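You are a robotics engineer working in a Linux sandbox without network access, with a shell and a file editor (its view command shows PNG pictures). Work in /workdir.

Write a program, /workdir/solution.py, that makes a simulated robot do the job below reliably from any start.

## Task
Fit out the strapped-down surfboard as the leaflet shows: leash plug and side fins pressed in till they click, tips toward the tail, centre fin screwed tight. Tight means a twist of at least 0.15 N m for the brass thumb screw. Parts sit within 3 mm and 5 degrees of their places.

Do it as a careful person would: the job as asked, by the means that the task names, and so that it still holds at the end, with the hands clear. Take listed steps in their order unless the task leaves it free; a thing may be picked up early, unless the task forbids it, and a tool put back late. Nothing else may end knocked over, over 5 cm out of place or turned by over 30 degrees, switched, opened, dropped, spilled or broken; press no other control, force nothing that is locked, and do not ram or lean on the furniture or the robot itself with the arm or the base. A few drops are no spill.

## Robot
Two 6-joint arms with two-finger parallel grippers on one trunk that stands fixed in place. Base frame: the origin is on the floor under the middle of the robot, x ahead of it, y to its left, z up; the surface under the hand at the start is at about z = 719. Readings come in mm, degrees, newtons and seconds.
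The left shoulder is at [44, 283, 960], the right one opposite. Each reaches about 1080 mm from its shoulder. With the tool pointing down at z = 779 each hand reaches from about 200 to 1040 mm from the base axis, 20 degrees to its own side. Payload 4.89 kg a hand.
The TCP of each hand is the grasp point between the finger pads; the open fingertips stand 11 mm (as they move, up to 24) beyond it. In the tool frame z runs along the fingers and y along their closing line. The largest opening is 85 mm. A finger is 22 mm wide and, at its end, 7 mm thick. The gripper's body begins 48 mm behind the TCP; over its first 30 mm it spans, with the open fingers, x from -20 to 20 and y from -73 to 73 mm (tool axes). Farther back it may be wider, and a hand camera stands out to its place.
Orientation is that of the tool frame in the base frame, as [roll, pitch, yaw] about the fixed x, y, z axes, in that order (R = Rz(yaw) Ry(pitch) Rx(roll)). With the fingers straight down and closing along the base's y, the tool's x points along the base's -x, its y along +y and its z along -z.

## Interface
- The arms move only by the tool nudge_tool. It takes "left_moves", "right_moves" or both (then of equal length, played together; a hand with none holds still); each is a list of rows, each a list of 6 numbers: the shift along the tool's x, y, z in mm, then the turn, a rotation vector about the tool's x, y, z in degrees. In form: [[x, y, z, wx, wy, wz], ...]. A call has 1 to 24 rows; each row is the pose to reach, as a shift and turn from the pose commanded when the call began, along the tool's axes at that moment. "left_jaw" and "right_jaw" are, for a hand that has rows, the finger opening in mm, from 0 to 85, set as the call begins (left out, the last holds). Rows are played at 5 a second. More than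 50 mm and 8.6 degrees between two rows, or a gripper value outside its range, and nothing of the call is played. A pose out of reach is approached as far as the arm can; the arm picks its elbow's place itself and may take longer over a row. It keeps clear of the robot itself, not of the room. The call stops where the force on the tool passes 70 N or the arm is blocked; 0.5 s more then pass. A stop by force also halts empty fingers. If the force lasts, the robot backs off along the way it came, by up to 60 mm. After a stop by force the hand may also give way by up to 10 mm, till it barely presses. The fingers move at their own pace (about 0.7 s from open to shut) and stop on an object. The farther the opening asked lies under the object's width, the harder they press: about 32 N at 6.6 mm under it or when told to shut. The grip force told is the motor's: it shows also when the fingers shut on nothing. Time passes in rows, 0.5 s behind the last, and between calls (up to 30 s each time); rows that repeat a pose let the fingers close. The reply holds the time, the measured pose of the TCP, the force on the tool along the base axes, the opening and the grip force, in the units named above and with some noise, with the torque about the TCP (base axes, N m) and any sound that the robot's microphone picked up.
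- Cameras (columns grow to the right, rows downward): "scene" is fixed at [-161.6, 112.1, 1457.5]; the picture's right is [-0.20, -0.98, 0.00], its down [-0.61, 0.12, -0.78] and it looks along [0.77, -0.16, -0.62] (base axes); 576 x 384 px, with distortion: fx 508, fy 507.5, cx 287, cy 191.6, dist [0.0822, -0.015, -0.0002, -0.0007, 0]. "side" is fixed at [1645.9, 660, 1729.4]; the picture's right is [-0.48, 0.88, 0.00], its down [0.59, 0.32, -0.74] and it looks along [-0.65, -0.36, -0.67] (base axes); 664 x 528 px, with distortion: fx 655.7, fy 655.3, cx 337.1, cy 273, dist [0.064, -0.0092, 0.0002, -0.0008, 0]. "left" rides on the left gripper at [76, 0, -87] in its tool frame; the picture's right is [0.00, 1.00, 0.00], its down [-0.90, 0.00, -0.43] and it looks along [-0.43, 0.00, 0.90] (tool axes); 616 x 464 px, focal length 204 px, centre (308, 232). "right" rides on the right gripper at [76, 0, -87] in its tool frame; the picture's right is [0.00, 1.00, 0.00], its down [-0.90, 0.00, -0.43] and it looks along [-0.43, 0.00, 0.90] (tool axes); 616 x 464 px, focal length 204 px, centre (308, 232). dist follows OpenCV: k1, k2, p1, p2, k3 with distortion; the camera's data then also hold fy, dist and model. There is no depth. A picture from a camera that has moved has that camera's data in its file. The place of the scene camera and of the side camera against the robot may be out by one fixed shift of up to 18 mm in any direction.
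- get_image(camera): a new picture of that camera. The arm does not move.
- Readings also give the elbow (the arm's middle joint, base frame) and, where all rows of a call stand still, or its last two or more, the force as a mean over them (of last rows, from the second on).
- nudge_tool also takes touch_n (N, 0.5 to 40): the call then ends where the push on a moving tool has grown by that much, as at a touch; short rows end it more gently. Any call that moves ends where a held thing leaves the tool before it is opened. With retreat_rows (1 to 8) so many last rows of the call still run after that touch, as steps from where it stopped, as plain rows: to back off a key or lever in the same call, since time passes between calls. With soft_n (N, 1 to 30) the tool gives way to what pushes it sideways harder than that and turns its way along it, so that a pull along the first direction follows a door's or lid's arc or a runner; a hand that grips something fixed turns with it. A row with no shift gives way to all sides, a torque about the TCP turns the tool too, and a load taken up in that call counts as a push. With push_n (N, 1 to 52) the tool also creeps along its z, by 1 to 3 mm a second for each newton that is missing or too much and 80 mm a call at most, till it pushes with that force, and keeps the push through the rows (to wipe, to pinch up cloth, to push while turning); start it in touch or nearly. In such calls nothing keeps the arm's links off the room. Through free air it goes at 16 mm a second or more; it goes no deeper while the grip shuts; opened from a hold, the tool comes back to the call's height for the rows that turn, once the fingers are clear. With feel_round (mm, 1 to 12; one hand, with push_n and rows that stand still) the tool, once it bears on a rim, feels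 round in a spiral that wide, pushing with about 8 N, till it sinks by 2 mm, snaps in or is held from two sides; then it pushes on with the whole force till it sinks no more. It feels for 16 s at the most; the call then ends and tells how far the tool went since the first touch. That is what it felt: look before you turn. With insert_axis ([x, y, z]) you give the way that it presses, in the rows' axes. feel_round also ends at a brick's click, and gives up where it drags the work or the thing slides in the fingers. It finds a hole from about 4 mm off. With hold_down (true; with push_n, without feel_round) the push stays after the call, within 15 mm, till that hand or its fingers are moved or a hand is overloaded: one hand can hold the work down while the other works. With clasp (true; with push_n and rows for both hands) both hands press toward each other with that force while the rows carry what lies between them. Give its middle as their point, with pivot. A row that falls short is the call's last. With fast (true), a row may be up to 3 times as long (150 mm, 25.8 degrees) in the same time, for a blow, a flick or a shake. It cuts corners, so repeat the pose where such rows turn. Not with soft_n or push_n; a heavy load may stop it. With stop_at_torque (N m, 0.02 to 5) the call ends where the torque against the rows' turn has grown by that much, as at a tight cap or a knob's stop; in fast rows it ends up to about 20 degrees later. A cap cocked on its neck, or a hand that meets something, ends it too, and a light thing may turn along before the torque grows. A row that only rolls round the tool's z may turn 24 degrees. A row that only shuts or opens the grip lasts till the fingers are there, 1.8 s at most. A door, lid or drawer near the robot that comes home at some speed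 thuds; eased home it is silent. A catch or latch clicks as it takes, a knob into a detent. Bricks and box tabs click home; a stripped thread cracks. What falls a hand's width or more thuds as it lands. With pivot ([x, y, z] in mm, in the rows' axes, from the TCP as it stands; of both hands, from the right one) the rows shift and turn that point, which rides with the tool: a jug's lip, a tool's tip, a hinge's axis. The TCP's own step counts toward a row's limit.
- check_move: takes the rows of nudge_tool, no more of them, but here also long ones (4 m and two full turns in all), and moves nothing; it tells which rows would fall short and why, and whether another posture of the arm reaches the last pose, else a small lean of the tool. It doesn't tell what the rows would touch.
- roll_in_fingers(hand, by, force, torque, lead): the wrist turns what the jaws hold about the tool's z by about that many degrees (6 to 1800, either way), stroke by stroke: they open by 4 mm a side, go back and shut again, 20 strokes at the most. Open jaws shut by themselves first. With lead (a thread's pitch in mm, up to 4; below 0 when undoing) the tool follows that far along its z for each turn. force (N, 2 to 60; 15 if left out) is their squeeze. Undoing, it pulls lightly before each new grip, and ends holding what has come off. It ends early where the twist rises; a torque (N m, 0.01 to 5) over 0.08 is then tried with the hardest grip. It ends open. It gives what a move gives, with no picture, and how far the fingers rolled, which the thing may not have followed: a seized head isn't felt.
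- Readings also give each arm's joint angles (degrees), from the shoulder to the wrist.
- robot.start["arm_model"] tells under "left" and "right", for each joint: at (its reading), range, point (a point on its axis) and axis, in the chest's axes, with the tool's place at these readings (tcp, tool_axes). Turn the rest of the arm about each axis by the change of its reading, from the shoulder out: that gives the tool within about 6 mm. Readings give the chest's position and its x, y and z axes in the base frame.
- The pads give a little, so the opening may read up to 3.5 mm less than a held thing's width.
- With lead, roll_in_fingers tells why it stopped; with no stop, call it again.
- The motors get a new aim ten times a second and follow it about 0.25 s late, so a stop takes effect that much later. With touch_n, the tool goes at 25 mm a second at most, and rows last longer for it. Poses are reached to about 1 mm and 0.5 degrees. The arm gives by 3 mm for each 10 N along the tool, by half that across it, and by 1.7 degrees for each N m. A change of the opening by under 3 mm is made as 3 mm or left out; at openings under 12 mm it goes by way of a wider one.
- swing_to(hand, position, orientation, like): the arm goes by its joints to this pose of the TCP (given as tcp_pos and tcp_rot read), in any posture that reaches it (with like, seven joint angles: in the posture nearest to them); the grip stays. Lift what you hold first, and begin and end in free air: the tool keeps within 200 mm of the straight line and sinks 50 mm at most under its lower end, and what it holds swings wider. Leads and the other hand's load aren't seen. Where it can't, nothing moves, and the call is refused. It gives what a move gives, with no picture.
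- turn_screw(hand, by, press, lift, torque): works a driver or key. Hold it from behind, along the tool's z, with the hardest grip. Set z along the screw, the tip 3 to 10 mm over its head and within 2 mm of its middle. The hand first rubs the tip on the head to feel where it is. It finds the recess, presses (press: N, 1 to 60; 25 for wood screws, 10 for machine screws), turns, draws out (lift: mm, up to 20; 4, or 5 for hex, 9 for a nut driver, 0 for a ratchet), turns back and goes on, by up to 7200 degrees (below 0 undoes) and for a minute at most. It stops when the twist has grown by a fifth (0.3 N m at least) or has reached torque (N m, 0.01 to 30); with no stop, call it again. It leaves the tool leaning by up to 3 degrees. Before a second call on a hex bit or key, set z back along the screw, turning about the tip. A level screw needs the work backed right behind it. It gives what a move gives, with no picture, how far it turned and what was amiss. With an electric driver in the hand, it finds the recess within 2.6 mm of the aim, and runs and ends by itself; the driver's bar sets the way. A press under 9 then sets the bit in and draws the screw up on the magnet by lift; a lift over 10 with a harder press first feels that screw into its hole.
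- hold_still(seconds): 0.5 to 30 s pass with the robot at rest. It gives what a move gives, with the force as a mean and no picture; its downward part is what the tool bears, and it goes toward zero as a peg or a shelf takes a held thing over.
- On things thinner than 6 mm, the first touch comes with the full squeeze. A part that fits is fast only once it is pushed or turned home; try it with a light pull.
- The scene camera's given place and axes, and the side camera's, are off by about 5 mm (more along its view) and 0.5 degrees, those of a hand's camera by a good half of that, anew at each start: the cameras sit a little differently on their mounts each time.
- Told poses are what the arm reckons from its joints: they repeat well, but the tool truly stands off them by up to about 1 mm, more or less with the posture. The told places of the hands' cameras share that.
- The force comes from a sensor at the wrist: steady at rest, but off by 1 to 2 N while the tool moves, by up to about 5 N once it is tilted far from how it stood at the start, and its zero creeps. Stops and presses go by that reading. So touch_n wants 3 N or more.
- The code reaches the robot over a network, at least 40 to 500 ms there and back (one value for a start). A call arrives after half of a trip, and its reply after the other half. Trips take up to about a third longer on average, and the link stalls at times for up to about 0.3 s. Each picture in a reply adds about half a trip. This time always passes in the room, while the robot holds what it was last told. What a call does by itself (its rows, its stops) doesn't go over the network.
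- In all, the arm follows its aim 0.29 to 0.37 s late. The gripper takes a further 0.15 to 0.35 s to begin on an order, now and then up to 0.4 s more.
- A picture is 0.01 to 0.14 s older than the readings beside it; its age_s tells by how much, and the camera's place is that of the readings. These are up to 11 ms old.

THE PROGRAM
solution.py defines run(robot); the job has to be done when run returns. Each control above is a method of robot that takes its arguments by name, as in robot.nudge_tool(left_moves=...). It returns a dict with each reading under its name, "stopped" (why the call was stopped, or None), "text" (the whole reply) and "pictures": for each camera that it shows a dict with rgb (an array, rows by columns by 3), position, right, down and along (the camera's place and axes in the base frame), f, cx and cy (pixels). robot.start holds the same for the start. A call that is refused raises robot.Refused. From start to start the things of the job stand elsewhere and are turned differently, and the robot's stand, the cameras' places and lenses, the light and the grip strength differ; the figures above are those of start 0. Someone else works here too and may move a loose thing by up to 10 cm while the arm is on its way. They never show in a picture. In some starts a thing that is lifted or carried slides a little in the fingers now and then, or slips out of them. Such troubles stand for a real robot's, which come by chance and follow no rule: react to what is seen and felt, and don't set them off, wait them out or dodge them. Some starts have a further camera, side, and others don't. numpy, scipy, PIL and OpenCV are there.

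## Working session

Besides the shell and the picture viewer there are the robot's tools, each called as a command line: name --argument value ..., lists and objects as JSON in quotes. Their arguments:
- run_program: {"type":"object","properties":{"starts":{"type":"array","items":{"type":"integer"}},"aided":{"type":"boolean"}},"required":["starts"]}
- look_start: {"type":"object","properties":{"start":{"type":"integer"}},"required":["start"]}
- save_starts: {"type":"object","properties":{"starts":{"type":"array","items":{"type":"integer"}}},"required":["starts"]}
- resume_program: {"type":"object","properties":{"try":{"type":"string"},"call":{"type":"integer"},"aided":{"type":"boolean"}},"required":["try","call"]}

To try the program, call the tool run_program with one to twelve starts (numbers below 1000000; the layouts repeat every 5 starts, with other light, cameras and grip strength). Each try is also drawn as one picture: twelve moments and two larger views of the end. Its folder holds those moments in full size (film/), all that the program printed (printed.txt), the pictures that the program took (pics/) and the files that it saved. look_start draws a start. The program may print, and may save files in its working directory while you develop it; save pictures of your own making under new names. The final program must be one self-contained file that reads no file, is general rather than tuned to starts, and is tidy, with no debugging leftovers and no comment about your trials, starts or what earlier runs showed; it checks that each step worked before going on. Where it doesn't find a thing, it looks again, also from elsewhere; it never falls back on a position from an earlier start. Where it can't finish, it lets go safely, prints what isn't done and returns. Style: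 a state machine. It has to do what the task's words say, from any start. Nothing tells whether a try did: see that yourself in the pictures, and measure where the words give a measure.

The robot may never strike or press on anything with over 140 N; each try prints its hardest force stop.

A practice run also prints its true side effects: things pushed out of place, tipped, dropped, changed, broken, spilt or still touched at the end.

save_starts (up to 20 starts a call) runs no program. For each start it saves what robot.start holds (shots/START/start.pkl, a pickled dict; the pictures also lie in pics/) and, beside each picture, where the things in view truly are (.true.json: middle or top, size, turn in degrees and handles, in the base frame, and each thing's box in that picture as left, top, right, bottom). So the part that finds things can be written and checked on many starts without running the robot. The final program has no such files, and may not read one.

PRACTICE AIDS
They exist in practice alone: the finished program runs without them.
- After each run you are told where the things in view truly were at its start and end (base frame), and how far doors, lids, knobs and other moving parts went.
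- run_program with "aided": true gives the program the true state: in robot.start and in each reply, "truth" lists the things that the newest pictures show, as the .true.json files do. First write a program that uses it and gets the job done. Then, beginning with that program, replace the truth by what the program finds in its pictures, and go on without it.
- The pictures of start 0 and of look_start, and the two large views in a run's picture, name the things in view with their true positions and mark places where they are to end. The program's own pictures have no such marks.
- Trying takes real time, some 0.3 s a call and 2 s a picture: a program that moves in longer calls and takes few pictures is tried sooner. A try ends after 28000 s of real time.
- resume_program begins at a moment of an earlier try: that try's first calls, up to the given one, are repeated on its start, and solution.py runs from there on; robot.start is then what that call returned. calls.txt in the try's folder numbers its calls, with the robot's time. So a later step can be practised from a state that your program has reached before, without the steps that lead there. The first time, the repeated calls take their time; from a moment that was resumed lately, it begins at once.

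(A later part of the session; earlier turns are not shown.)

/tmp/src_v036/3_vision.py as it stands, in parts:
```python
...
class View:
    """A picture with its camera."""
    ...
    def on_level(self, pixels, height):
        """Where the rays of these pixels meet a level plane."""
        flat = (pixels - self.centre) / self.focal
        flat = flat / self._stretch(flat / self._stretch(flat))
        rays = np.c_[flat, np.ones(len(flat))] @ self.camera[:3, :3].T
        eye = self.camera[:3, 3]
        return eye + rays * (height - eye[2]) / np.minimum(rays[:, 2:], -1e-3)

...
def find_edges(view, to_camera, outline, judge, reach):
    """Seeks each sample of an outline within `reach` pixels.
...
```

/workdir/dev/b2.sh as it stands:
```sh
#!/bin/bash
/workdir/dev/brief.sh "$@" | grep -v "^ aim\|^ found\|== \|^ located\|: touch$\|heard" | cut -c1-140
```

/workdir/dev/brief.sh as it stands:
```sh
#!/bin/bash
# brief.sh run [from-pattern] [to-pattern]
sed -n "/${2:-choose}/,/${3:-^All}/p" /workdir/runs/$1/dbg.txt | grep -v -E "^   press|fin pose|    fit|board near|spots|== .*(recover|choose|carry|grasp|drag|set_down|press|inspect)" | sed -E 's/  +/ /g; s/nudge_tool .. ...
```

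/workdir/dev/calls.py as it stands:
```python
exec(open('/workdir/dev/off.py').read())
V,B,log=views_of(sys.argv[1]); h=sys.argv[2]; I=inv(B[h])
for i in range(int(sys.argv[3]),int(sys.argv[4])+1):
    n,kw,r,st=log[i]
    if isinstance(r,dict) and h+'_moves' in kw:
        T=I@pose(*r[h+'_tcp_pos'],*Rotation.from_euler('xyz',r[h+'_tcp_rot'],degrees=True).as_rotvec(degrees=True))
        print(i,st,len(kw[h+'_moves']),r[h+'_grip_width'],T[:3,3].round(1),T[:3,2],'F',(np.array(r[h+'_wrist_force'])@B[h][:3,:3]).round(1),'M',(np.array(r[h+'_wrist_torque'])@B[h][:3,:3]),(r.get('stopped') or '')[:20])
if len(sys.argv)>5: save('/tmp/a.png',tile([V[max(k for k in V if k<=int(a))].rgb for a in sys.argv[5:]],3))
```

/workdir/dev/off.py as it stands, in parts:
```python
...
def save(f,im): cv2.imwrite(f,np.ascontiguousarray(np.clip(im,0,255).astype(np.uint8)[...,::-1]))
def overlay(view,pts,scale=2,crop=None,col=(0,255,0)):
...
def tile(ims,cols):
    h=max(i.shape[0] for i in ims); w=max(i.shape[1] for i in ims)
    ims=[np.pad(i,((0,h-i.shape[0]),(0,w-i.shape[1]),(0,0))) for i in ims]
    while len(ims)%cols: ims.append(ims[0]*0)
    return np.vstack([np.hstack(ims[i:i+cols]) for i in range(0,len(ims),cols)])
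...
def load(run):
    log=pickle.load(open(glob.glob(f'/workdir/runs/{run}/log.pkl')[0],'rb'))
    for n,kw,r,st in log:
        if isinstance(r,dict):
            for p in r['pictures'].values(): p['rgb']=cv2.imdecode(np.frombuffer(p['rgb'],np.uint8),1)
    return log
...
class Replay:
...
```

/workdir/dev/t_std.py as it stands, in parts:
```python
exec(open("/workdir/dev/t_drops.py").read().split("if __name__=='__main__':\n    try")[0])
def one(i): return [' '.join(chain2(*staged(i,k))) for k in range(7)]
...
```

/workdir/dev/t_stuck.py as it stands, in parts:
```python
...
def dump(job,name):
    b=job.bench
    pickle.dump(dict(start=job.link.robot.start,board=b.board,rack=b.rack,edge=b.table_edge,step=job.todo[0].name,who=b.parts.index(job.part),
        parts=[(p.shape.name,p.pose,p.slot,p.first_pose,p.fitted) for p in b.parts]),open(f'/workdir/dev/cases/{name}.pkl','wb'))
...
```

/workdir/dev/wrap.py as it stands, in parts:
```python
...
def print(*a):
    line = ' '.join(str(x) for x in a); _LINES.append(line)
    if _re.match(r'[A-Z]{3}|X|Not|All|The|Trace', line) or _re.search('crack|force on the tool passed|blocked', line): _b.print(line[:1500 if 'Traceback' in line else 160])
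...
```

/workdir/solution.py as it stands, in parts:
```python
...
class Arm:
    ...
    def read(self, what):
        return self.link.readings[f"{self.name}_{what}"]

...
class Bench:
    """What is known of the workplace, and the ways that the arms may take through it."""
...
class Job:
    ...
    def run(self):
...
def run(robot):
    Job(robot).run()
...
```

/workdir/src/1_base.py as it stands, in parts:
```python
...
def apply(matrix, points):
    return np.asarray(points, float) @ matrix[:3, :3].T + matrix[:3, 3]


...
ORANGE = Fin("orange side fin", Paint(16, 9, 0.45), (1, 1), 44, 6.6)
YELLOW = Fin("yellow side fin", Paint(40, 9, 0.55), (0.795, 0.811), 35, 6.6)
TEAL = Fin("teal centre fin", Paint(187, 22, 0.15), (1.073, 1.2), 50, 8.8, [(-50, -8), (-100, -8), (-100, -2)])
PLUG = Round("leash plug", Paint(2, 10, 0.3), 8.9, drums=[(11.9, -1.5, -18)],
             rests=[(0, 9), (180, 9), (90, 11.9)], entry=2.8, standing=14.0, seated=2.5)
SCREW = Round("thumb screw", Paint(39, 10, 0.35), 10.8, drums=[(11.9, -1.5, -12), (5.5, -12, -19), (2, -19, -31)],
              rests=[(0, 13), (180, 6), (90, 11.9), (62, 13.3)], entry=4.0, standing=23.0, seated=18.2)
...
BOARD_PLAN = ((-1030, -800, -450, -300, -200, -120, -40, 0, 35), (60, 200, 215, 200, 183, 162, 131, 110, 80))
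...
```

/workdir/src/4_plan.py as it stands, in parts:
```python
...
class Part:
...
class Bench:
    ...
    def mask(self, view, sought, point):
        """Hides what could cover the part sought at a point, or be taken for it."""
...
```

```bash
cd /workdir && dev/b2.sh 038_start1 "INJECT far front" "SKIP" | head -64
```

```text
INJECT far front fin [225 -6 76.]
CARRY: the orange is not in the fingers
Found orange 0.74 210 [212 82 -83.] E[687 -30 723] y-110 t100 f713 T[687 -30 724] y-111 t99 f696
far front fin right cost 1746 g300D lean 21 5 to [96 -191 -87.] 
 dragged 16 [0.6 0.14 -0.23] 70
Found orange 0.71 200 [197 85 -85.] E[696 -19 721] y-112 t98 f713 T[696 -19 722] y-112 t97 f700
far front fin right cost 1747 g300D lean 18 5 to [96 -191 -87.] 
 dragged 26 [-0.08 0.2 -0.32] 70
Found orange 0.84 241 [192 100 -87.] E[712 -22 718] y-112 t90 f718 T[712 -22 718] y-112 t91 f714
far front fin left cost 2344 g340D lean 35 35 to [138 5 -87.] 
 dragged 6 [0.85 -2.5 6.47] 70
Found orange 0.86 249 [138 49 -87.] E[697 49 718] y-111 t90 f718 T[698 50 718] y-111 t91 f714
far front fin right cost 1797 g300D lean 5 5 to [146 -191 -87.] 
 dragged 26 [2.69 0.65 6.73] 70
Found orange 0.72 213 [153 -236 -87.] E[443 194 718] y78 t90 f718 T[443 194 718] y79 t91 f713
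far front fin right cost 1031 g520E lean 40 53 to [355 -122 -71.] 
LOCATE: the right arm fell short by 107 mm
Found orange 0.73 216 [152 -236 -87.] E[443 194 718] y78 t90 f718 T[443 194 718] y79 t91 f713
far front fin right cost 1110 g520E lean 40 53 to [355 -122 -71.] 
LOCATE: the right arm fell short by 108 mm
Found orange 0.73 216 [153 -236 -87.] E[443 194 718] y78 t90 f718 T[443 194 718] y79 t91 f713
far front fin right cost 1171 g520E lean 30 62 to [355 -122 -71.] 
 shut 62 35 [-0.52 0.18 2.29] [0.62 -0.03 -0.68 0.07 -0.2 0.12]
 in hand [2.43 -0.11 -1.96 -0 -2.04 0.19] 0.58
 expect E[442 -30 815] y58 t2.1 f750 62 T[441 -31 815] y58 t1 f750
 deep (array([-0.96, 0 ]), np.float64(9.826911487339517)) [0.02 0.03 -0.03]
 sits orange [-0.21 0.05 -0.53 -0.01 0.2 -0 ] 0.79 48 paint 0.73 left [-17 143 163 ] T[441 -31 783] y58 t0 f720
far front fin left cost 254 g25 lean 25 25 to [-300 135 1.] final
 shut 4.4 32 [0.83 -0.34 0.3 ] [1.52 1.35 0.01 -0.23 0.1 0.04]
 expect E[992 369 889 ] y-121 t0.3 f825 4.4 T[993 370 889] y-122 t1 f825
 deep (array([0.92, -0.33]), np.float64(11)) [0.61 0.44 0.25]
 sits orange [-0.21 -0.03 0.42 -0.04 0.17 -0 ] 0.89 54 paint 0.87 left [-15 -138 161] T[994 370 855] y-122 t0 f792
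near front fin left cost 211 g0 lean 0 0 to [-300 -135 1.] final
 shut 5.1 33 [-0.28 0.19 0.47] [-0.68 -0.8 -0.52 0 0 -0.11]
INJECT near front fin [-101 -60 116.]
CARRY: the orange is not in the fingers
Found orange 0.88 104 [-143 -59 59.] E[750 346 868] y-121 t0.3 f805 T[750 347 869] y-122 t0 f806
near front fin left cost 213 g0 lean 0 0 to [-300 -135 1.] final
 shut 5.1 33 [-0.4 -0.16 0.75] [0.22 0.1 0.24 -0.01 0.02 0.04]
 expect E[764 512 889] y-121 t0.1 f825 5.1 T[765 513 890] y-122 t1 f826
 deep (array([-0.37, 0.19]), np.float64(10)) [0.05 0.5 -0.15]
 sits orange [-0.06 0.16 0.19 -0.09 -0.32 -0 ] 0.82 50 paint 0.86 left [-15 140 162 ] T[765 513 855] y-122 t0 f792
far rear fin left cost 210 g0 lean 0 0 to [-150 110 1.] final
 shut 5.1 33 [-1.6 1.12 0.13] [0.24 0.04 0.21 0.2 0 0.04]
INJECT far rear fin [-26 45 126.]
CARRY: the yellow is not in the fingers
Found yellow 0.91 225 [355 56 -69.] E[587 -137 737] y-44 t90 f737 T[587 -137 736] y-45 t91 f732
far rear fin left cost 1122 g300 lean 5 5 to [-377 -173 3.] 
 shut 70 35 [-0.07 0.14 2.43] [-0.01 -0.07 -0.32 0.08 0.1 -0.27]
 expect E[746 628 830] y-135 t89 f830 70 T[747 628 829] y-137 t91 f824
Found yellow 0.75 184 [-379 -209 3.] E[746 628 809] y-135 t90 f809 T[748 628 808] y-137 t91 f803
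far rear fin left cost 548 g90 lean 90 30 to [-150 -110 1.] 
 touched [-0.04 1.33 8.06 0.1 -0.1 -0.2 ] [-1.15 -0.25 1.63]
GRASP: the hand met something at the yellow
Found yellow 0.77 187 [-379 -209 3.] E[746 628 809] y-135 t90 f809 T[748 628 808] y-137 t91 f803
far rear fin left cost 629 g90 lean 90 30 to [-150 -110 1.] 
 touched [-0.78 1.13 7.36 0.1 -0.11 -0 ] [-1.91 -0.01 1.75]
GRASP: the hand met something at the yellow
Found yellow 0.76 187 [-379 -209 3.] E[747 628 809] y-135 t90 f809 T[748 628 808] y-137 t91 f803
far rear fin left cost 710 g90 lean 90 30 to [-150 -110 1.] 
 touched [-0.01 0.23 10 0.1 -0.13 -0.2 ] [-0.9 0.12 1.25]
GRASP: the hand met something at the yellow
Found yellow 0.75 184 [-379 -209 3.] E[747 628 809] y-135 t90 f809 T[748 628 808] y-137 t91 f803
far rear fin left cost 789 g90 lean 90 30 to [-150 -110 1.] 
```

```bash
cd /workdir && grep -n "hand met" -B6 runs/038_start1/dbg.txt | grep "==" | head -2; grep -n "fell short" -B3 runs/038_start1/dbg.txt | grep "==.*locate"; cat dev/off.py | head -40
```

```text
370-== #514 t=1545 choose
372-== #514 t=1545 locate
179-== #261 t=827 locate
199-== #288 t=914 locate
import sys,pickle,json,time,types,glob
for f in sorted(glob.glob('/workdir/src/*.py')): exec(compile(open(f).read(),f,'exec'))
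np.set_printoptions(precision=2,suppress=True,linewidth=170)
def save(f,im): cv2.imwrite(f,np.ascontiguousarray(np.clip(im,0,255).astype(np.uint8)[...,::-1]))
def overlay(view,pts,scale=2,crop=None,col=(0,255,0)):
    px=view.project(pts); im=view.rgb.copy(); im[view.hidden>0]=im[view.hidden>0]*0.7+(0,0,40)
    x0=y0=0
    if crop:
        c=np.median(px,axis=0).astype(int); x0=int(np.clip(c[0]-crop,0,im.shape[1]-2*crop)); y0=int(np.clip(c[1]-crop,0,im.shape[0]-2*crop)); im=im[y0:y0+2*crop,x0:x0+2*crop]
    im=np.ascontiguousarray(np.clip(cv2.resize(im,None,fx=scale,fy=scale,interpolation=cv2.INTER_CUBIC),0,255).astype(np.uint8))
    for p in (px-(x0,y0)+0.5)*scale-0.5:
        if abs(p).max()<1e4: cv2.circle(im,(int(round(p[0])),int(round(p[1]))),1,col,-1)
    return im
def tile(ims,cols):
    h=max(i.shape[0] for i in ims); w=max(i.shape[1] for i in ims)
    ims=[np.pad(i,((0,h-i.shape[0]),(0,w-i.shape[1]),(0,0))) for i in ims]
    while len(ims)%cols: ims.append(ims[0]*0)
    return np.vstack([np.hstack(ims[i:i+cols]) for i in range(0,len(ims),cols)])
def old_views(run,mount=(0.3,-3.7,-1.2,0,-0.39,0)):
    s=pickle.load(open('/workdir/shots/0/start.pkl','rb')); link=Link(types.SimpleNamespace(start=s)); arms={n:Arm(link,n) for n in('left','right')}
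    arms['left'].mount=pose(*mount); arms['left'].calibrated=True
    V=[]
    for d in pickle.load(open(f'/workdir/runs/{run}_start0/shots.pkl','rb')):
        link.readings=d['reading']; v=View(d,arms[d['hand']]); v.tag=d['tag']; v.truth=d['truth']; v.reading=d['reading']; V.append(v)
    return V,arms
def load(run):
    log=pickle.load(open(glob.glob(f'/workdir/runs/{run}/log.pkl')[0],'rb'))
    for n,kw,r,st in log:
        if isinstance(r,dict):
            for p in r['pictures'].values(): p['rgb']=cv2.imdecode(np.frombuffer(p['rgb'],np.uint8),1)
    return log
class End(BaseException): pass
class Replay:
    class Refused(Exception): pass
    def __init__(s,log,upto=None): s.log=log; s.start=log[0][2]; s.n=0; s.upto=upto or len(log)-1
    def __getattr__(s,name):
        def f(**kw):
            s.n+=1
            if s.n>s.upto or s.log[s.n][0]!=name: raise End(s.n)
            if isinstance(s.log[s.n][2],str): raise s.Refused(s.log[s.n][2])
```

```bash
cd /workdir && python3 dev/calls.py 038_start1 left 515 522 512 513 514 518 | cut -c1-150; cat > dev/texts.py <<'E'
import sys,pickle
log=pickle.load(open(f'/workdir/runs/{sys.argv[1]}/log.pkl','rb')); h=sys.argv[2]
for i in range(int(sys.argv[3]),int(sys.argv[4])+1):
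    n,kw,r,st=log[i]
    if isinstance(r,dict) and h+'_moves' in kw: print(i,st,len(kw[h+'_moves']),r[h+'_tcp_pos'],r[h+'_tcp_rot'],r[h+'_joint angles'],[l[:170] for l in r['text'].split('\n') if not l.startswith(('left_','right_','t:','chest')) and 'allow a turn' not in l])
E
python3 dev/texts.py 038_start1 right 262 268
```

```text
515 locate 20 25.6 [-411.8 -260.2    3.6] [ 0.69  0.72 -0.  ] F [ 0.7 -2.8 -0.7] M [0.07 0.01 0.37] 
517 grasp 11 25.6 [-387.5 -235.2    4.6] [ 0.69  0.72 -0.  ] F [ 1.6 -3.6  0.8] M [ 0.1  -0.03  0.34] stopped in row 10 (l
519 recover 7 25.6 [-387.5 -235.2    4.4] [0.69 0.72 0.  ] F [ 1.5 -3.8  0.9] M [ 0.1  -0.02  0.4 ] 
520 recover 6 25.6 [-417.6 -266.4    4.2] [ 0.69  0.72 -0.  ] F [ 1.2 -2.5 -1.1] M [ 0.1  -0.02  0.4 ] 
521 search 24 85.1 [-445.6  -85.2  211.8] [-0.  0. -1.] F [ 0.4 -0.   0.1] M [-0.    0.04  0.01] 
522 search 2 85.1 [-445.7  -85.2  211.8] [-0.  0. -1.] F [ 0.5  0.1 -0.3] M [-0.01  0.05  0.  ] 
264 locate 24 [414.1, -8.5, 1099.8] [-178.5, 28.8, 151.4] [47.2, 5.1, 0.0, 97.0, 108.1, 118.3, 74.7] []
265 locate 20 [400.9, 222.3, 867.9] [-179.9, 39.9, 148.5] [63.7, 45.4, 0.0, 74.8, 115.8, 129.7, 96.8] ['right hand out of reach, approached as far as the arm can: row 16 (row 16: the arm would meet the other arm; short by 32.0 mm and 0.0 degrees)']
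267 search 24 [425.4, -240.4, 1100.1] [-179.0, 17.7, 151.3] [14.8, -18.8, 0.0, 116.6, 110.1, 102.9, 42.3] []
268 search 16 [446.2, -600.3, 1099.3] [-180.0, 0.0, 136.8] [-43.3, -11.6, 0.0, 106.7, 95.0, 90.0, -0.1] []
```

View /tmp/a.png

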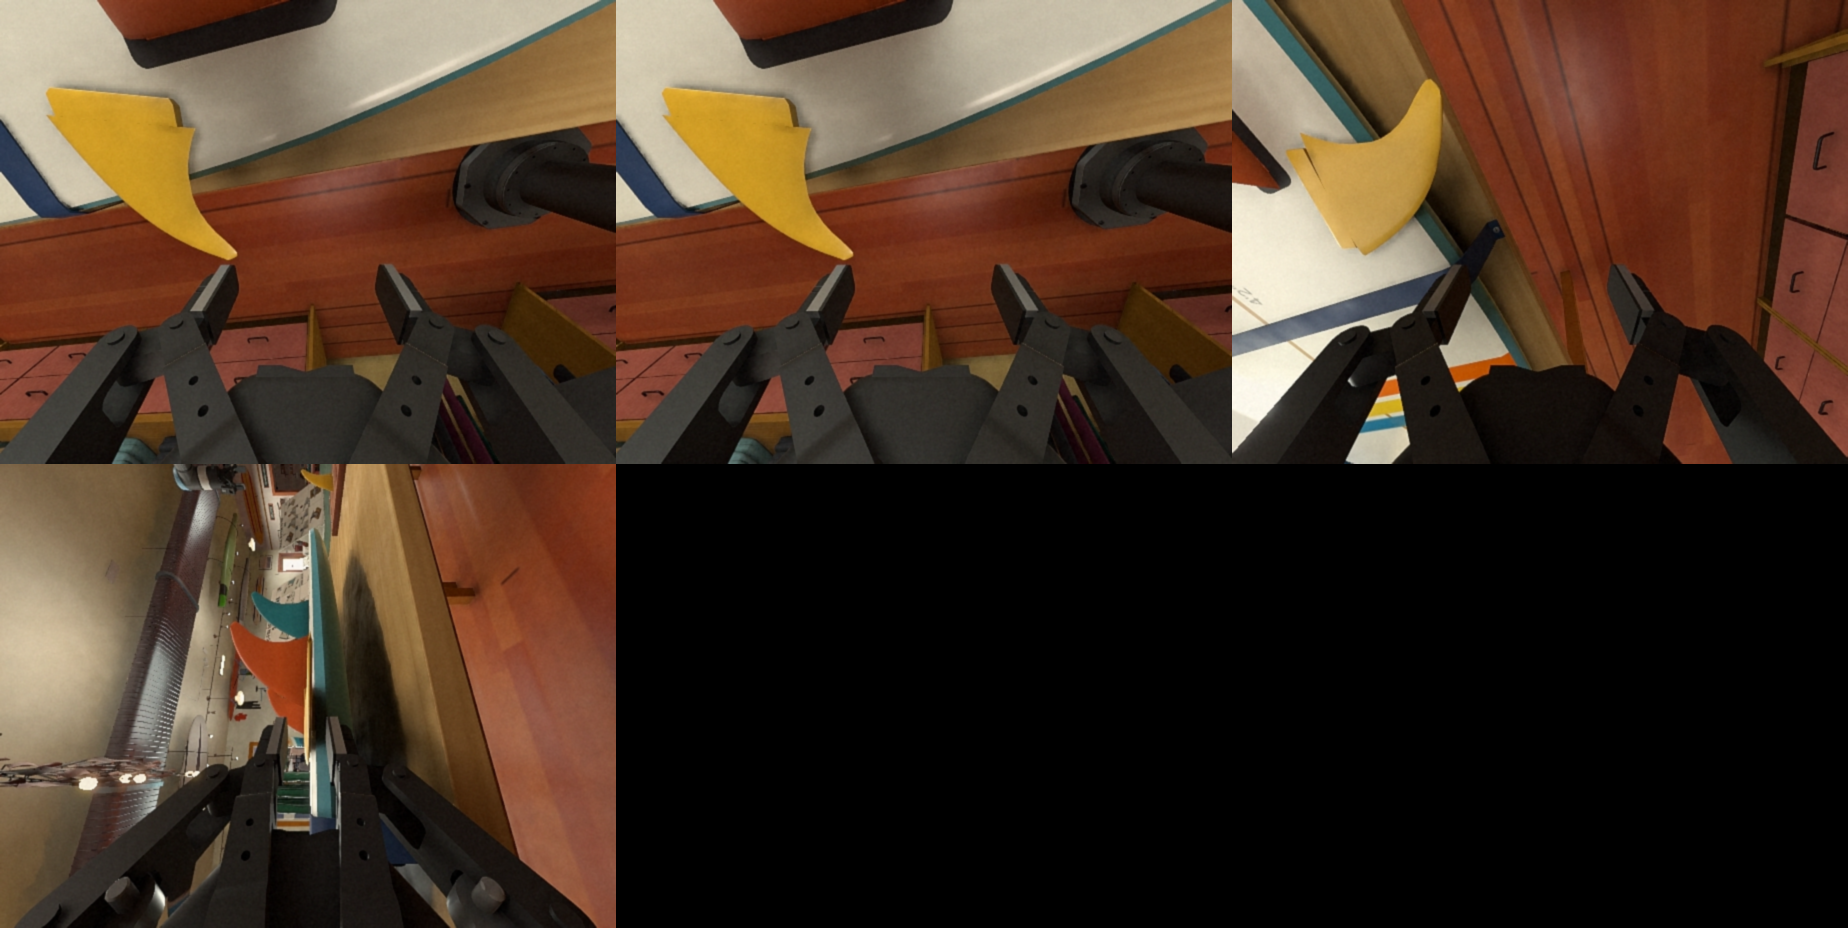

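```bash
cd /workdir && dev/b2.sh 038_start2 "INJECT near front" "All parts" | grep -v "^ deep\|^ sits" | head -44; dev/b2.sh 038_start3 "INJECT far front" "SHOW"; grep -h "g[0-9]*E \|lean 9[0-9] \|lean 8[0-9] " runs/038_start[2-4]/dbg.txt
```

```text
INJECT near front fin [-74 -60 120.]
CARRY: the orange is not in the fingers
Found orange 0.0 0 [364 38 -27.] E[809 -492 792] y-99 t0.0 f729 T[788 3 879] y-98 t0 f815
SKIP near front fin
far rear fin right cost 253 g45 lean 45 45 to [-150 110 1.] final
 shut 4.4 33 [-1.47 -0.41 0.89] [0.16 0.32 -0.13 0.16 -0.3 -0.27]
INJECT far rear fin [211 -78 66.]
CARRY: the yellow is not in the fingers
Found yellow 0.76 187 [227 -27 -74.] E[765 -346 741] y-163 t73 f726 T[766 -346 742] y-163 t74 f724
far rear fin right cost 764 g300 lean 12 5 to [-70 -104 3.] 
 shut 70 37 [-1.38 -0.29 7 ] [0.3 -0.39 -3.97 -0.31 0.06 -0.23]
 expect E[701 -52 838] y124 t90 f838 70 T[703 -52 837] y125 t90 f833
Found yellow 0.83 203 [-51 -134 3.] E[702 -51 818] y125 t90 f818 T[703 -52 818] y125 t94 f809
far rear fin right cost 255 g45 lean 90 45 to [-150 110 1.] final
 shut 4.4 33 [0.09 0.28 1.98] [-0.24 -1.13 0.37 0.4 0.09 0.6 ]
 expect E[960 -2.6 888] y-99 t0.3 f835 4.4 T[960 -2 888] y-100 t1 f835
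near rear fin right cost 225 g15 lean 15 15 to [-150 -110 1.] final
 shut 5.1 33 [-1.22 0.64 -0.04] [-0.16 -0.24 0.85 0.26 0.2 0.15]
INJECT near rear fin [-7 -85 109.]
CARRY: the yellow is not in the fingers
Found yellow 0.64 158 [190 -144 -87.] E[656 -290 728] y-101 t90 f728 T[656 -290 728] y-102 t91 f723
near rear fin left cost 930 g320 lean 25 25 to [-377 -173 3.] 
 shut 70 36 [-0.68 0.03 -0.06] [-0.43 0.27 -0.81 0.14 0.1 -0.12]
 expect E[680 281 838] y-113 t90 f838 70 T[680 282 838] y-113 t91 f833
Found yellow 0.68 167 [-378 -211 3.] E[678 280 818] y-112 t90 f818 T[680 282 818] y-113 t91 f813
near rear fin right cost 235 g25 lean 90 25 to [-150 -110 1.] final
 shut 4.8 33 [-0.56 -0.03 0.21] [-0.07 0.13 -0.46 -0.1 -0.06 -0.1 ]
 expect E[742 31 888] y-98 t0.2 f835 4.8 T[743 34 887] y-99 t1 f833
ENTER: the yellow touches too early
 shown [-0.13 0.02 -1.52 -0 -0.3 -0 ] 0.81 82 3 E[742 32 911] y-98 t0.2 f858 T[742 34 911] y-99 t1 f857
 expect E[743 32 888 ] y-99 t0.2 f835 4.8 T[743 34 887] y-100 t1 f834
ENTER: the yellow touches too early
 shown [0.24 -0.04 -0.07 0 -0.13 0.1 ] 0.8 80 3 E[743 31 913] y-99 t0.3 f860 T[743 33 913] y-100 t1 f859
 expect E[743 31 888] y-98 t0.2 f835 4.8 T[743 34 888] y-99 t1 f834
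ENTER: the yellow touches too early
 shown [0.51 0.08 -0.26 0 -0.15 -0 ] 0.82 81 3 E[743 31 912] y-98 t0.2 f859 T[743 34 912] y-99 t1 f859
 expect E[742 32 888 ] y-99 t0.2 f835 4.8 T[743 34 888] y-100 t1 f834
ENTER: the yellow touches too early
SKIP near rear fin
All parts are fitted.
INJECT far front fin [-282 103 105.]
CARRY: the orange is not in the fingers
Found orange 0.75 106 [-300 120 58.] E[1002 63 873] y-88 t2.2 f808 T[1002 63 876] y-90 t0 f812
far front fin left cost 351 g150E lean 54 53 to [-300 135 1.] final
 shut 64 40 [-0.02 -0.15 2.35] [-1.31 0.49 -1.57 -0.19 -0.38 0.41]
 in hand [0.78 -0.3 -1.44 0.38 0.31 -0.8 ] 0.85
 expect E[1014 50 893] y-104 t0.7 f829 63 T[1014 53 894] y-107 t1 f830
ENTER: the orange touches too early
 #202  row 4 (left hand): the held thing left the tool
SHOW: the part slipped out of the left hand
centre fin right cost 235 g25 lean 90 25 to [-113.    0.    1.] final
far front fin left cost 351 g150E lean 53 53 to [-300.  135.    1.] final
far front fin left cost 567 g5 lean 90 5 to [-300. -135.    1.] 
far front fin left cost 362 g150E lean 53 53 to [-300.  135.    1.] final
far rear fin right cost 255 g45 lean 90 45 to [-150.  110.    1.] final
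near rear fin right cost 235 g25 lean 90 25 to [-150. -110.    1.] final
far front fin left cost 351 g150E lean 53 53 to [-300.  135.    1.] final
far front fin left cost 351 g150E lean 54 53 to [-300.  135.    1.] final
far front fin right cost 575 g10 lean 90 10 to [-300. -135.    1.] 
far front fin left cost 378 g150E lean 53 53 to [-300.  135.    1.] final
far rear fin right cost 238 g25 lean 90 25 to [-150.  110.    1.] final
centre fin left cost 358 g150E lean 40 53 to [-113.    0.    1.] final
near front fin left cost 1331 g600E lean 0 0 to [-386. -165.    3.] 
near front fin left cost 364 g150E lean 40 53 to [-300. -135.    1.] final
far rear fin left cost 575 g150E lean 40 53 to [-150. -110.    1.] 
near rear fin left cost 708 g500E lean 20 71 to [-150. -110.    1.] final
```

```bash
cd /workdir && sed -n '/INJECT near front/,/SKIP near front/p' runs/038_start2/dbg.txt | cut -c1-150 | head -36; sed -n '/INJECT far front/,/SHOW/p' runs/038_start3/dbg.txt | grep aim
```

```text
INJECT near front fin [-74. -60. 120.]
CARRY: the orange side fin is not in the fingers
== #294 t=847 recover
== #297 t=855 search
  fin pose 0.38 [ 743.6   462.68  827.32 -109.14   43.25  -58.62]
  fin pose 0.38 [719.48 470.86 828.91  53.59  61.87  29.09]
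  fin pose 0.38 [746.15 495.37 804.72  56.84  44.35  23.19]
    fit 0.59 58 [-570.67 -180.74   10.21  -92.87  -49.4    -4.74] 105
    fit 0.0 0 [355.03  38.12 -71.51   0.     0.     0.03] 0
    fit 0.0 3 [-114.69  -37.46  -22.57   22.83  -54.6    -6.5 ] 59
  found orange side fin 0.59 58 [-582. -137.    3.] E[789.8 471.1 818.8] y-65.4 t105.1 f798.1 T[1007  140  865] y-99 t0 f801
  fin pose 0.27 [ 832.83  471.79  823.84    7.47 -111.32  -13.92]
  fin pose 0.26 [ 812.18  475.25  819.06 -102.59   -9.01  125.19]
  fin pose 0.24 [741.3  516.82 787.03  57.7   27.48  19.03]
    fit 0.0 0 [355.03  38.12 -71.51   0.     0.     0.03] 0
    fit 0.0 0 [-300.  -135.     0.5    0.     0.    -0. ] 0
    fit 0.0 16 [-585.98 -113.94    8.82   53.26   76.33  -86.26] 82
Found orange side fin 0.0 0 [364.  38. -27.] E[ 809.4 -492.4  792.3] y-99.0 t0.0 f729.0 T[788   3 879] y-98 t0 f815
  fin pose 0.26 [ 690.63 -417.03  803.45  -90.34  135.01    4.21]
  fin pose 0.25 [ 738.35 -459.76  711.56  -46.62  -54.13  -32.55]
  fin pose 0.25 [ 731.2  -370.56  744.67  103.93   66.41  -62.81]
    fit 0.0 0 [-570.67 -180.74   10.21  -92.87  -49.4    -4.74] 105
    fit 0.0 0 [-300.  -135.     0.5    0.     0.    -0. ] 0
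    fit 0.0 0 [ 310.75  -91.01  -12.03 -168.25   19.72   22.69] 162
  found orange side fin 0.0 0 [-582. -137.    3.] E[789.8 471.1 818.8] y-65.4 t105.1 f798.1 T[1007  140  865] y-99 t0 f801
  fin pose 0.41 [797.09   9.62 826.74   2.73  -7.54 -94.12]
  fin pose 0.36 [ 801.71    4.45  805.78   -3.02   -8.47 -101.65]
  fin pose 0.33 [ 791.03    0.92  868.19 -111.62  109.7    16.06]
    fit 0.0 0 [-570.67 -180.74   10.21  -92.87  -49.4    -4.74] 105
    fit 0.0 0 [355.03  38.12 -71.51   0.     0.     0.03] 0
    fit 0.0 0 [-300.  -135.     0.5    0.     0.    -0. ] 0
  found orange side fin 0.0 0 [-582. -137.    3.] E[789.8 471.1 818.8] y-65.4 t105.1 f798.1 T[1007  140  865] y-99 t0 f801
  fin pose 0.2 [ 754.23  119.81  768.84 -107.81 -135.38   -4.19]
    fit 0.0 0 [-570.67 -180.74   10.21  -92.87  -49.4    -4.74] 105
    fit 0.0 0 [-300.  -135.     0.5    0.     0.    -0. ] 0
    fit 0.0 2 [353.97  39.15 -71.31   1.28   1.24   0.41] 2
   aim [0. 0.] at [ 0.1  -0.04] -0.4 F [-0.38  0.67  1.08] False
   aim [ 0.  -0.7] at [-0.02  0.03] -0.5 F [-0.02  0.45  1.68] False
   aim [0.  0.7] at [-0.15  0.88] -1.3 F [-0.24  0.5   1.18] False
   aim [ 0.  -1.4] at [ 0.03 -0.79] -0.8 F [0.13 0.69 1.08] False
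   aim [0.  1.4] at [0.11 1.99] -1.5 F [-0.45  0.55  0.98] False
   aim [1.6 0. ] at [1.54 0.06] -0.5 F [0.35 0.64 1.28] False
   aim [-1.6  0. ] at [-1.71  0.71] -0.2 F [0.03 0.67 0.88] False
   aim [ 1.6 -0.7] at [ 1.96 -0.29] -0.8 F [-0.02  0.45  0.58] False
   aim [1.6 0.7] at [2.44 0.59] -0.5 F [-0.41  0.35  0.98] False
   aim [-1.6 -0.7] at [-1.53  0.09] -0.9 F [0.15 0.59 0.78] False
   aim [-1.6  0.7] at [-1.71  0.71] -0.5 F [-0.11  0.43  1.28] False
   aim [ 0.  -2.1] at [-0.53 -2.05] -6.8 F [0.02 0.51 2.22] False
```

```bash
cd /workdir && sed -n 41,70p dev/off.py; cp -r src /tmp/src_v038; cat > dev/grab_finds.py <<'E'
# replays a run (with the code that it ran) and stores every Bench.find call as a case
import sys,pickle,types,copy,io,contextlib
name=sys.argv[1]
exec(open('/workdir/dev/off.py').read())
log=load(name); G={'__name__':'sol'}; exec(open(f'/workdir/runs/{name}/solution.py').read(),G)
G['print']=lambda *a:None; R=Replay(log); G['REC'][0]=types.SimpleNamespace(truth=None,n=0); cases=[]
V=G['View']; vi=V.__init__
def init(self,picture,arm=None):
    vi(self,picture,arm); self.raw=picture; self.own=self.hidden.copy(); self.n=R.n
V.__init__=init
f=G['Bench'].find
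def find(b,views,shape,point,half,hunches):
    fit=f(b,views,shape,point,half,hunches)
    if job.part is not None and views:
        T=[t for v in views for t in log[v.n][2]['truth'] if shape.name in t['name']]
        cases.append(dict(n=R.n,board=b.board,rack=b.rack,edge=b.table_edge,parts=[(p.shape.name,p.pose,p.slot,p.first_pose,p.fitted) for p in b.parts],who=b.parts.index(job.part),
          views=[({**v.raw,'rgb':cv2.imencode('.png',v.raw['rgb'])[1]},v.camera,v.gains,cv2.imencode('.png',v.own)[1]) for v in views],point=point,half=half,hunches=hunches,fit=tuple(fit),truth=T))
    return fit
G['Bench'].find=find
job=G['Job'](R)
try: job.run()
except End as e: print('end',e,len(log))
pickle.dump(cases,open(f'/workdir/dev/cases/find_{name}.pkl','wb')); print(name,len(cases))
E
export OMP_NUM_THREADS=1; (for s in 0 1; do python3 dev/grab_finds.py 038_start$s; done) & (for s in 2 3 4; do python3 dev/grab_finds.py 038_start$s; done); wait
```

```text
            return s.log[s.n][2]
        return f
def views_of(run):
    """all views of a run, with the mounts that it printed"""
    import re
    log=load(run); link=Link(types.SimpleNamespace(start=log[0][2])); arms={n:Arm(link,n) for n in('left','right')}; V={}; boards={}
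    for l in open((glob.glob(f'/workdir/runs/{run}/dbg.txt')+[f'/workdir/runs/{run}/printed.txt'])[0]):
        m=re.match(r'(left|right) \[(.*?)\].*\[(.*?)\]',l)
        if m: a=arms[m[1]]; a.mount=pose(*map(float,m[2].split()[:6])); a.calibrated=True; boards[m[1]]=pose(*map(float,m[3].split()))
    k={'left':0,'right':0}
    for i,(n,kw,r,st) in enumerate(log):
        if isinstance(r,str): continue
        if 'left_tcp_pos' in r: link.readings=r
        if n=='get_image':
            c=kw['camera']; v=View(r['pictures'][c],arms.get(c)); v.state=st; v.truth=r.get('truth'); v.name=c; v.n=i; V[i]=v
            if c in k:
                k[c]+=1
                if k[c]==2 and c in boards: v.balance(boards[c]); arms[c].gains=v.gains
    return V,boards,log
def truth_of(*a): return ''
def expect(*a): return ''
def replay(run,upto=None,quiet=True,stop_at_trouble=0):
    """runs the job on a log; returns the job and the traceback frames' locals at the n-th trouble"""
    import io,contextlib
    log=load(run); job=Job(Replay(log,upto)); state=State.SURVEY; k=0; frames={}
    with contextlib.redirect_stdout(io.StringIO() if quiet else sys.stdout):
        while state is not State.DONE:
            try: state=getattr(job,state.name.lower())()
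            except (Trouble,End) as e:
                k+=1
038_start2 54
038_start0 31
038_start3 18
038_start1 35
Still running in the background as job /tmp/bash_jobs.1000/f6c3395dca79 (pid 10089).
```

```bash
cd /workdir && cat > dev/t_find.py <<'E'
exec(open('/workdir/dev/off.py').read())
import io,contextlib
from multiprocessing import Pool
SH={s.name:s for s in (PLUG,SCREW,TEAL,ORANGE,YELLOW)}
CASES=[(f.split('find_')[1][:-4],c) for f in sorted(glob.glob('/workdir/dev/cases/find_*.pkl')) for c in pickle.load(open(f,'rb'))]
def setup(i):
    c=CASES[i][1]; b=Bench([],c['board']); b.rack=c['rack']; b.table_edge=c['edge']
    for n,w,sl,fp,fi in c['parts']:
        p=Part(SH[n],w,sl); p.first_pose=fp; p.fitted=fi; b.parts.append(p)
    p=b.parts[c['who']]; views=[]
    for raw,cam,g,own in c['views']:
        v=View({**raw,'rgb':cv2.imdecode(raw['rgb'],1)}); v.camera,v.gains,v.hidden=cam,g,cv2.imdecode(own,0); views.append(b.mask(v,p,c['point']))
    T=[t for t in c['truth'] if all(norm(apply(q.pose,(q.shape.hull.max(0)+q.shape.hull.min(0))/2)-t['centre'])>12 for q in b.parts if q is not p)]
    return c,b,p,views,T[-1] if T else None
def err(p,fit,t): h=p.shape.hull; return norm(apply(fit[0],(h.max(0)+h.min(0))/2)-t['centre']) if t else -1
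def one(i,run=True):
    c,b,p,views,t=setup(i); fit=c['fit']
    if run:
        with contextlib.redirect_stdout(io.StringIO()): fit=b.find(views,p.shape,c['point'],c['half'],c['hunches'])
    e=err(p,fit,t); lim=0.45 if c['half']>100 else 0.62
    near=t and np.abs(apply(inv(b.board),t['centre'])-apply(inv(b.board),c['point']))[:2].max()<c['half']
    v='ok' if fit[1]>lim and 0<=e<(15 if c['half']>100 else 4.5) else 'FALSE' if fit[1]>lim else 'MISS' if near else 'none'
    return v,'%d %s #%d %s h%d %s s%.2f n%d e%.0f %s'%(i,CASES[i][0],c['n'],p.shape.name[:6],c['half'],v,fit[1],fit[2],e,t and (apply(inv(b.board),t['centre']).round(),t['tilt']))
if __name__=='__main__':
    import collections; a=sys.argv[1]
    if a=='show':
        ims=[]
        for i in map(int,sys.argv[2:]):
            c,b,p,views,t=setup(i); fit=b.find(views,p.shape,c['point'],c['half'],c['hunches']); print(fit[1:],err(p,fit,t))
            pts=apply(fit.pose,p.shape.crown) if not t or err(p,fit,t)<40 else np.array([t['centre']])
            ims+=[overlay(v,pts,2,100) for v in views]+[np.zeros((4,4,3))]*(3-len(views))
        save('/tmp/a.png',tile(ims,3))
    else:
        R=[one(i,False) for i in range(len(CASES))] if a=='old' else Pool().map(one,range(len(CASES)) if a=='all' else map(int,sys.argv[1:]),1)
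        for v,l in R:
            if v.isupper() or a.isdigit(): print(l)
        print(collections.Counter(v for v,l in R))
E
sleep 60; ls dev/cases; OMP_NUM_THREADS=1 python3 dev/t_find.py old
```

```text
028_start34.pkl
028_start41.pkl
028_start42.pkl
drops.pkl
find_038_start0.pkl
find_038_start1.pkl
find_038_start2.pkl
find_038_start3.pkl
find_038_start4.pkl
res.pkl
15 038_start0 #590 orange h60 MISS s0.44 n129 e1 (array([239.,  -5., -70.]), 91)
17 038_start0 #616 orange h60 MISS s0.56 n166 e2 (array([239.,  -5., -70.]), 91)
20 038_start0 #850 yellow h270 MISS s0.00 n0 e467 (array([ -5., 106., -88.]), 91)
21 038_start0 #859 yellow h270 MISS s0.00 n0 e388 (array([ -5., 106., -88.]), 91)
22 038_start0 #874 yellow h270 MISS s0.00 n0 e467 (array([ -5., 106., -88.]), 91)
23 038_start0 #883 yellow h270 MISS s0.00 n0 e226 (array([ -5., 106., -88.]), 91)
26 038_start0 #918 yellow h270 MISS s0.00 n0 e226 (array([ -5., 106., -88.]), 91)
76 038_start2 #309 orange h270 FALSE s0.59 n58 e472 (array([-119.,  -61.,   64.]), 0)
78 038_start2 #329 orange h270 MISS s0.00 n0 e472 (array([-119.,  -61.,   64.]), 0)
79 038_start2 #344 orange h270 MISS s0.00 n0 e472 (array([-119.,  -61.,   64.]), 0)
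80 038_start2 #354 orange h270 MISS s0.00 n0 e472 (array([-119.,  -61.,   64.]), 0)
83 038_start2 #387 orange h270 MISS s0.00 n0 e472 (array([-119.,  -61.,   64.]), 0)
84 038_start2 #403 orange h270 MISS s0.00 n0 e503 (array([-119.,  -61.,   64.]), 0)
85 038_start2 #414 orange h270 MISS s0.00 n0 e189 (array([-119.,  -61.,   64.]), 0)
86 038_start2 #429 orange h270 MISS s0.00 n0 e189 (array([-119.,  -61.,   64.]), 0)
87 038_start2 #439 orange h270 MISS s0.00 n0 e189 (array([-119.,  -61.,   64.]), 0)
90 038_start2 #472 orange h270 MISS s0.00 n0 e189 (array([-119.,  -61.,   64.]), 0)
91 038_start2 #488 orange h270 MISS s0.00 n0 e503 (array([-119.,  -61.,   64.]), 0)
92 038_start2 #499 orange h270 MISS s0.00 n0 e189 (array([-119.,  -61.,   64.]), 0)
93 038_start2 #514 orange h270 MISS s0.00 n0 e189 (array([-119.,  -61.,   64.]), 0)
94 038_start2 #524 orange h270 MISS s0.00 n0 e189 (array([-119.,  -61.,   64.]), 0)
97 038_start2 #557 orange h270 MISS s0.00 n0 e189 (array([-119.,  -61.,   64.]), 0)
98 038_start2 #573 orange h270 MISS s0.00 n0 e503 (array([-119.,  -61.,   64.]), 0)
99 038_start2 #584 orange h270 MISS s0.00 n0 e189 (array([-119.,  -61.,   64.]), 0)
100 038_start2 #599 orange h270 MISS s0.00 n0 e189 (array([-119.,  -61.,   64.]), 0)
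101 038_start2 #609 orange h270 MISS s0.00 n0 e189 (array([-119.,  -61.,   64.]), 0)
104 038_start2 #642 orange h270 MISS s0.00 n0 e189 (array([-119.,  -61.,   64.]), 0)
106 038_start2 #687 yellow h270 MISS s0.00 n1 e428 (array([229., -28., -73.]), 74)
108 038_start2 #712 yellow h270 MISS s0.00 n0 e428 (array([229., -28., -73.]), 74)
114 038_start2 #824 yellow h270 MISS s0.00 n0 e378 (array([ 191., -145.,  -87.]), 91)
Counter({'ok': 104, 'MISS': 29, 'none': 27, 'FALSE': 1})
```

```bash
cd /workdir && OMP_NUM_THREADS=1 python3 dev/t_find.py show 21 79 106 2>&1 | cut -c1-110
```

```text
  fin pose 0.27 [395.79 -32.14 693.48 -50.47 -29.57 -55.86]
  fin pose 0.26 [426.52  41.05 766.26 119.38  90.3  -76.22]
  fin pose 0.25 [422.09  -0.33 706.35 -12.89 -33.13 -14.83]
    fit 0.0 0 [ 263.15 -158.74 -103.63   28.51  -30.51  109.14] 35
    fit 0.0 1 [359.63 -12.51 -95.29  19.75 -42.1   -7.83] 46
    fit 0.0 3 [ 355.94 -175.44  -69.7     1.08    0.16    3.59] 1
(0.0, 0) 387.7095488614042
  fin pose 0.41 [797.09   9.62 826.74   2.73  -7.54 -94.12]
  fin pose 0.36 [ 801.71    4.45  805.78   -3.02   -8.47 -101.65]
  fin pose 0.33 [ 791.03    0.92  868.19 -111.62  109.7    16.06]
    fit 0.0 0 [-570.67 -180.74   10.21  -92.87  -49.4    -4.74] 105
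    fit 0.0 0 [355.03  38.12 -71.51   0.     0.     0.03] 0
    fit 0.0 0 [-300.  -135.     0.5    0.     0.    -0. ] 0
(0.0, 0) 471.91662988225755
  fin pose 0.33 [ 764.6  -311.99  730.78  -42.96  128.89 -106.92]
  fin pose 0.33 [ 774.76 -314.01  698.9    21.67   66.73 -110.68]
  fin pose 0.31 [ 766.99 -311.26  709.86    5.66   91.77 -106.22]
    fit 0.0 1 [-150.25  109.82   54.7     0.34    0.04    0.12] 0
    fit 0.0 6 [ 353.75 -175.54  -70.79    0.19    1.16    2.79] 1
    fit 0.0 6 [-154.93  111.75    3.46    5.73    4.22   -0.06] 7
(0.0, 1) 427.83727463816626
```

View /tmp/a.png

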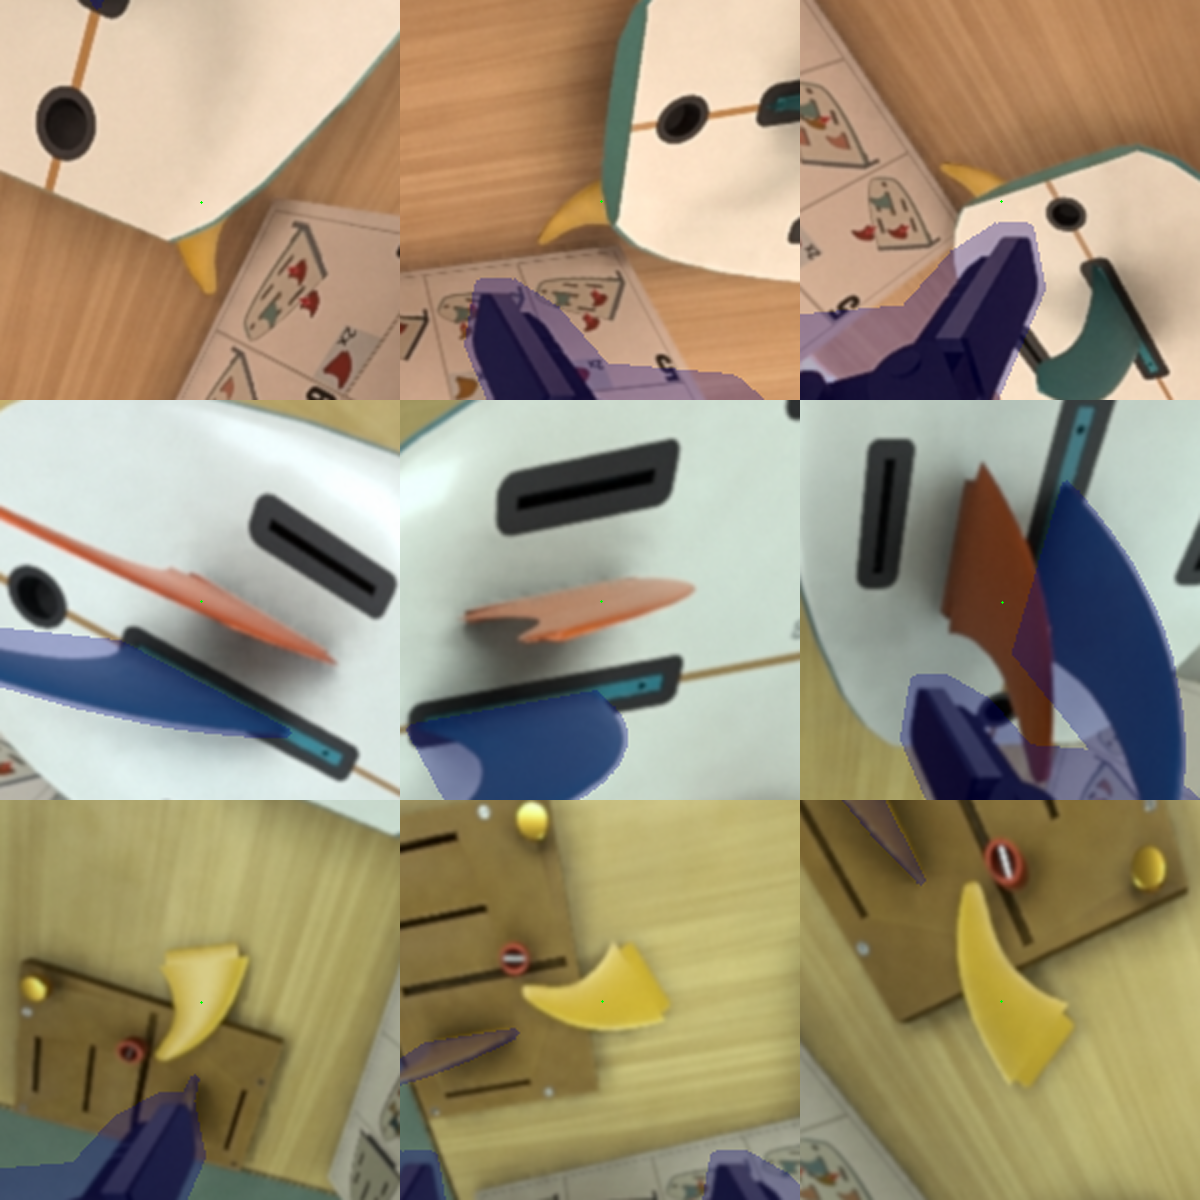

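```bash
cd /workdir && cat > /tmp/q.py <<'E'
exec(open('/workdir/dev/t_find.py').read().split("if __name__=='__main__':\n    import coll")[0])
xs=np.r_[-560:30:30,30]; D={(x,s):[] for x in xs for s in(1,-1)}; T=[]
def j(i,o): return (i.min(axis=-1)>1.2*o.min(axis=-1))&(i.min(axis=-1)>0.7*i.max(axis=-1))
for i in range(0,len(CASES),2):
    c,b,p,views,t=setup(i)
    for v in views:
        for x,s in D:
            P=np.array([[(x,s*np.interp(x,*BOARD_PLAN),0),(1,0,0),(0,s,0)]],float); tc=inv(v.camera)@b.board
            if not 80<apply(tc,P[0,0])[2]<330: continue
            pts,px,n,k=find_edges(v,tc,P,j,8)
            if len(px): D[x,s].append(s*apply(inv(b.board),v.on_level(px,b.board[2,3]))[0,1])
        P=np.array([[(35,0,0),(0,1,0),(1,0,0)]],float)+[[(0,30,0),(0,0,0),(0,0,0)]]; pts,px,n,k=find_edges(v,tc,P,j,8)
        if len(px): T.append(apply(inv(b.board),v.on_level(px,b.board[2,3]))[0,0])
for x in xs: print(x,round(np.interp(x,*BOARD_PLAN),1),[(round(float(np.median(D[x,s])),1),len(D[x,s])) for s in (1,-1)])
print(np.median(T))
E
python3 /tmp/q.py; grep -n "fell short by 8" -B2 runs/038_start0/dbg.txt | head -3
```

```text
-560 210.3 [(212.7, 12), (215.5, 12)]
-530 211.6 [(213.3, 12), (215.6, 27)]
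-500 212.9 [(213.4, 15), (215.4, 29)]
-470 214.1 [(217.6, 5), (216.8, 2)]
-440 214.0 [(211.7, 22), (213.2, 44)]
-410 211.0 [(209.8, 26), (211.3, 37)]
-380 208.0 [(207.0, 31), (208.6, 28)]
-350 205.0 [(204.4, 31), (206.1, 32)]
-320 202.0 [(202.0, 30), (203.3, 54)]
-290 198.3 [(198.4, 30), (199.5, 60)]
-260 193.2 [(194.5, 26), (195.3, 56)]
-230 188.1 [(188.7, 32), (189.7, 61)]
-200 183.0 [(182.5, 36), (183.4, 66)]
-170 175.1 [(175.6, 42), (176.8, 62)]
-140 167.2 [(168.0, 44), (169.2, 64)]
-110 158.1 [(160.6, 47), (161.0, 62)]
-80 146.5 [(150.7, 57), (150.8, 78)]
-50 134.9 [(139.1, 58), (139.1, 75)]
-20 120.5 [(125.7, 59), (125.6, 73)]
10 101.4 [(107.6, 70), (107.2, 64)]
30 84.3 [(87.5, 61), (87.8, 79)]
35.367289052414776
269-   press [-0.14  0.02 -2.8 ] tool over mouth 89.5 F [0.94 0.49 4.19] 4.0
270-== #382 t=965 inspect
271:INSPECT: the right arm fell short by 8 mm
```

```bash
cd /workdir && python3 dev/texts.py 038_start0 right 381 388; python3 dev/texts.py 038_start0 left 381 388 | head -3
```

```text
381 press_fin 7 [766.2, 392.4, 900.1] [-179.6, 60.5, -128.2] [39.5, 82.9, 0.0, 18.8, 161.7, 79.8, -6.1] []
382 press_fin 8 [729.0, 345.9, 933.0] [-179.6, 60.5, -128.3] [38.7, 66.4, 0.0, 48.4, 174.7, 79.1, -6.5] []
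383 inspect 24 [580.4, -154.4, 1096.4] [161.3, 22.7, -173.6] [5.7, -1.4, 0.0, 108.5, 129.6, 71.1, -0.7] []
384 inspect 20 [449.6, -600.1, 1092.2] [179.6, 0.1, 137.1] [-43.2, -11.2, 0.0, 107.4, 96.3, 89.6, -0.3] []
385 locate 24 [478.1, 55.4, 1099.1] [170.3, -9.1, 99.1] [32.9, 7.5, 0.0, 89.7, 98.3, 103.2, -48.9] []
386 locate 20 [492.6, -227.7, 892.2] [-179.9, -19.9, 51.5] [52.3, 49.1, 0.0, 57.2, 101.2, 109.3, -75.3] []
388 grasp 17 [506.4, -208.2, 825.2] [-179.9, -19.9, 51.0] [50.6, 51.2, 0.0, 63.8, 110.7, 109.5, -77.6] []
```

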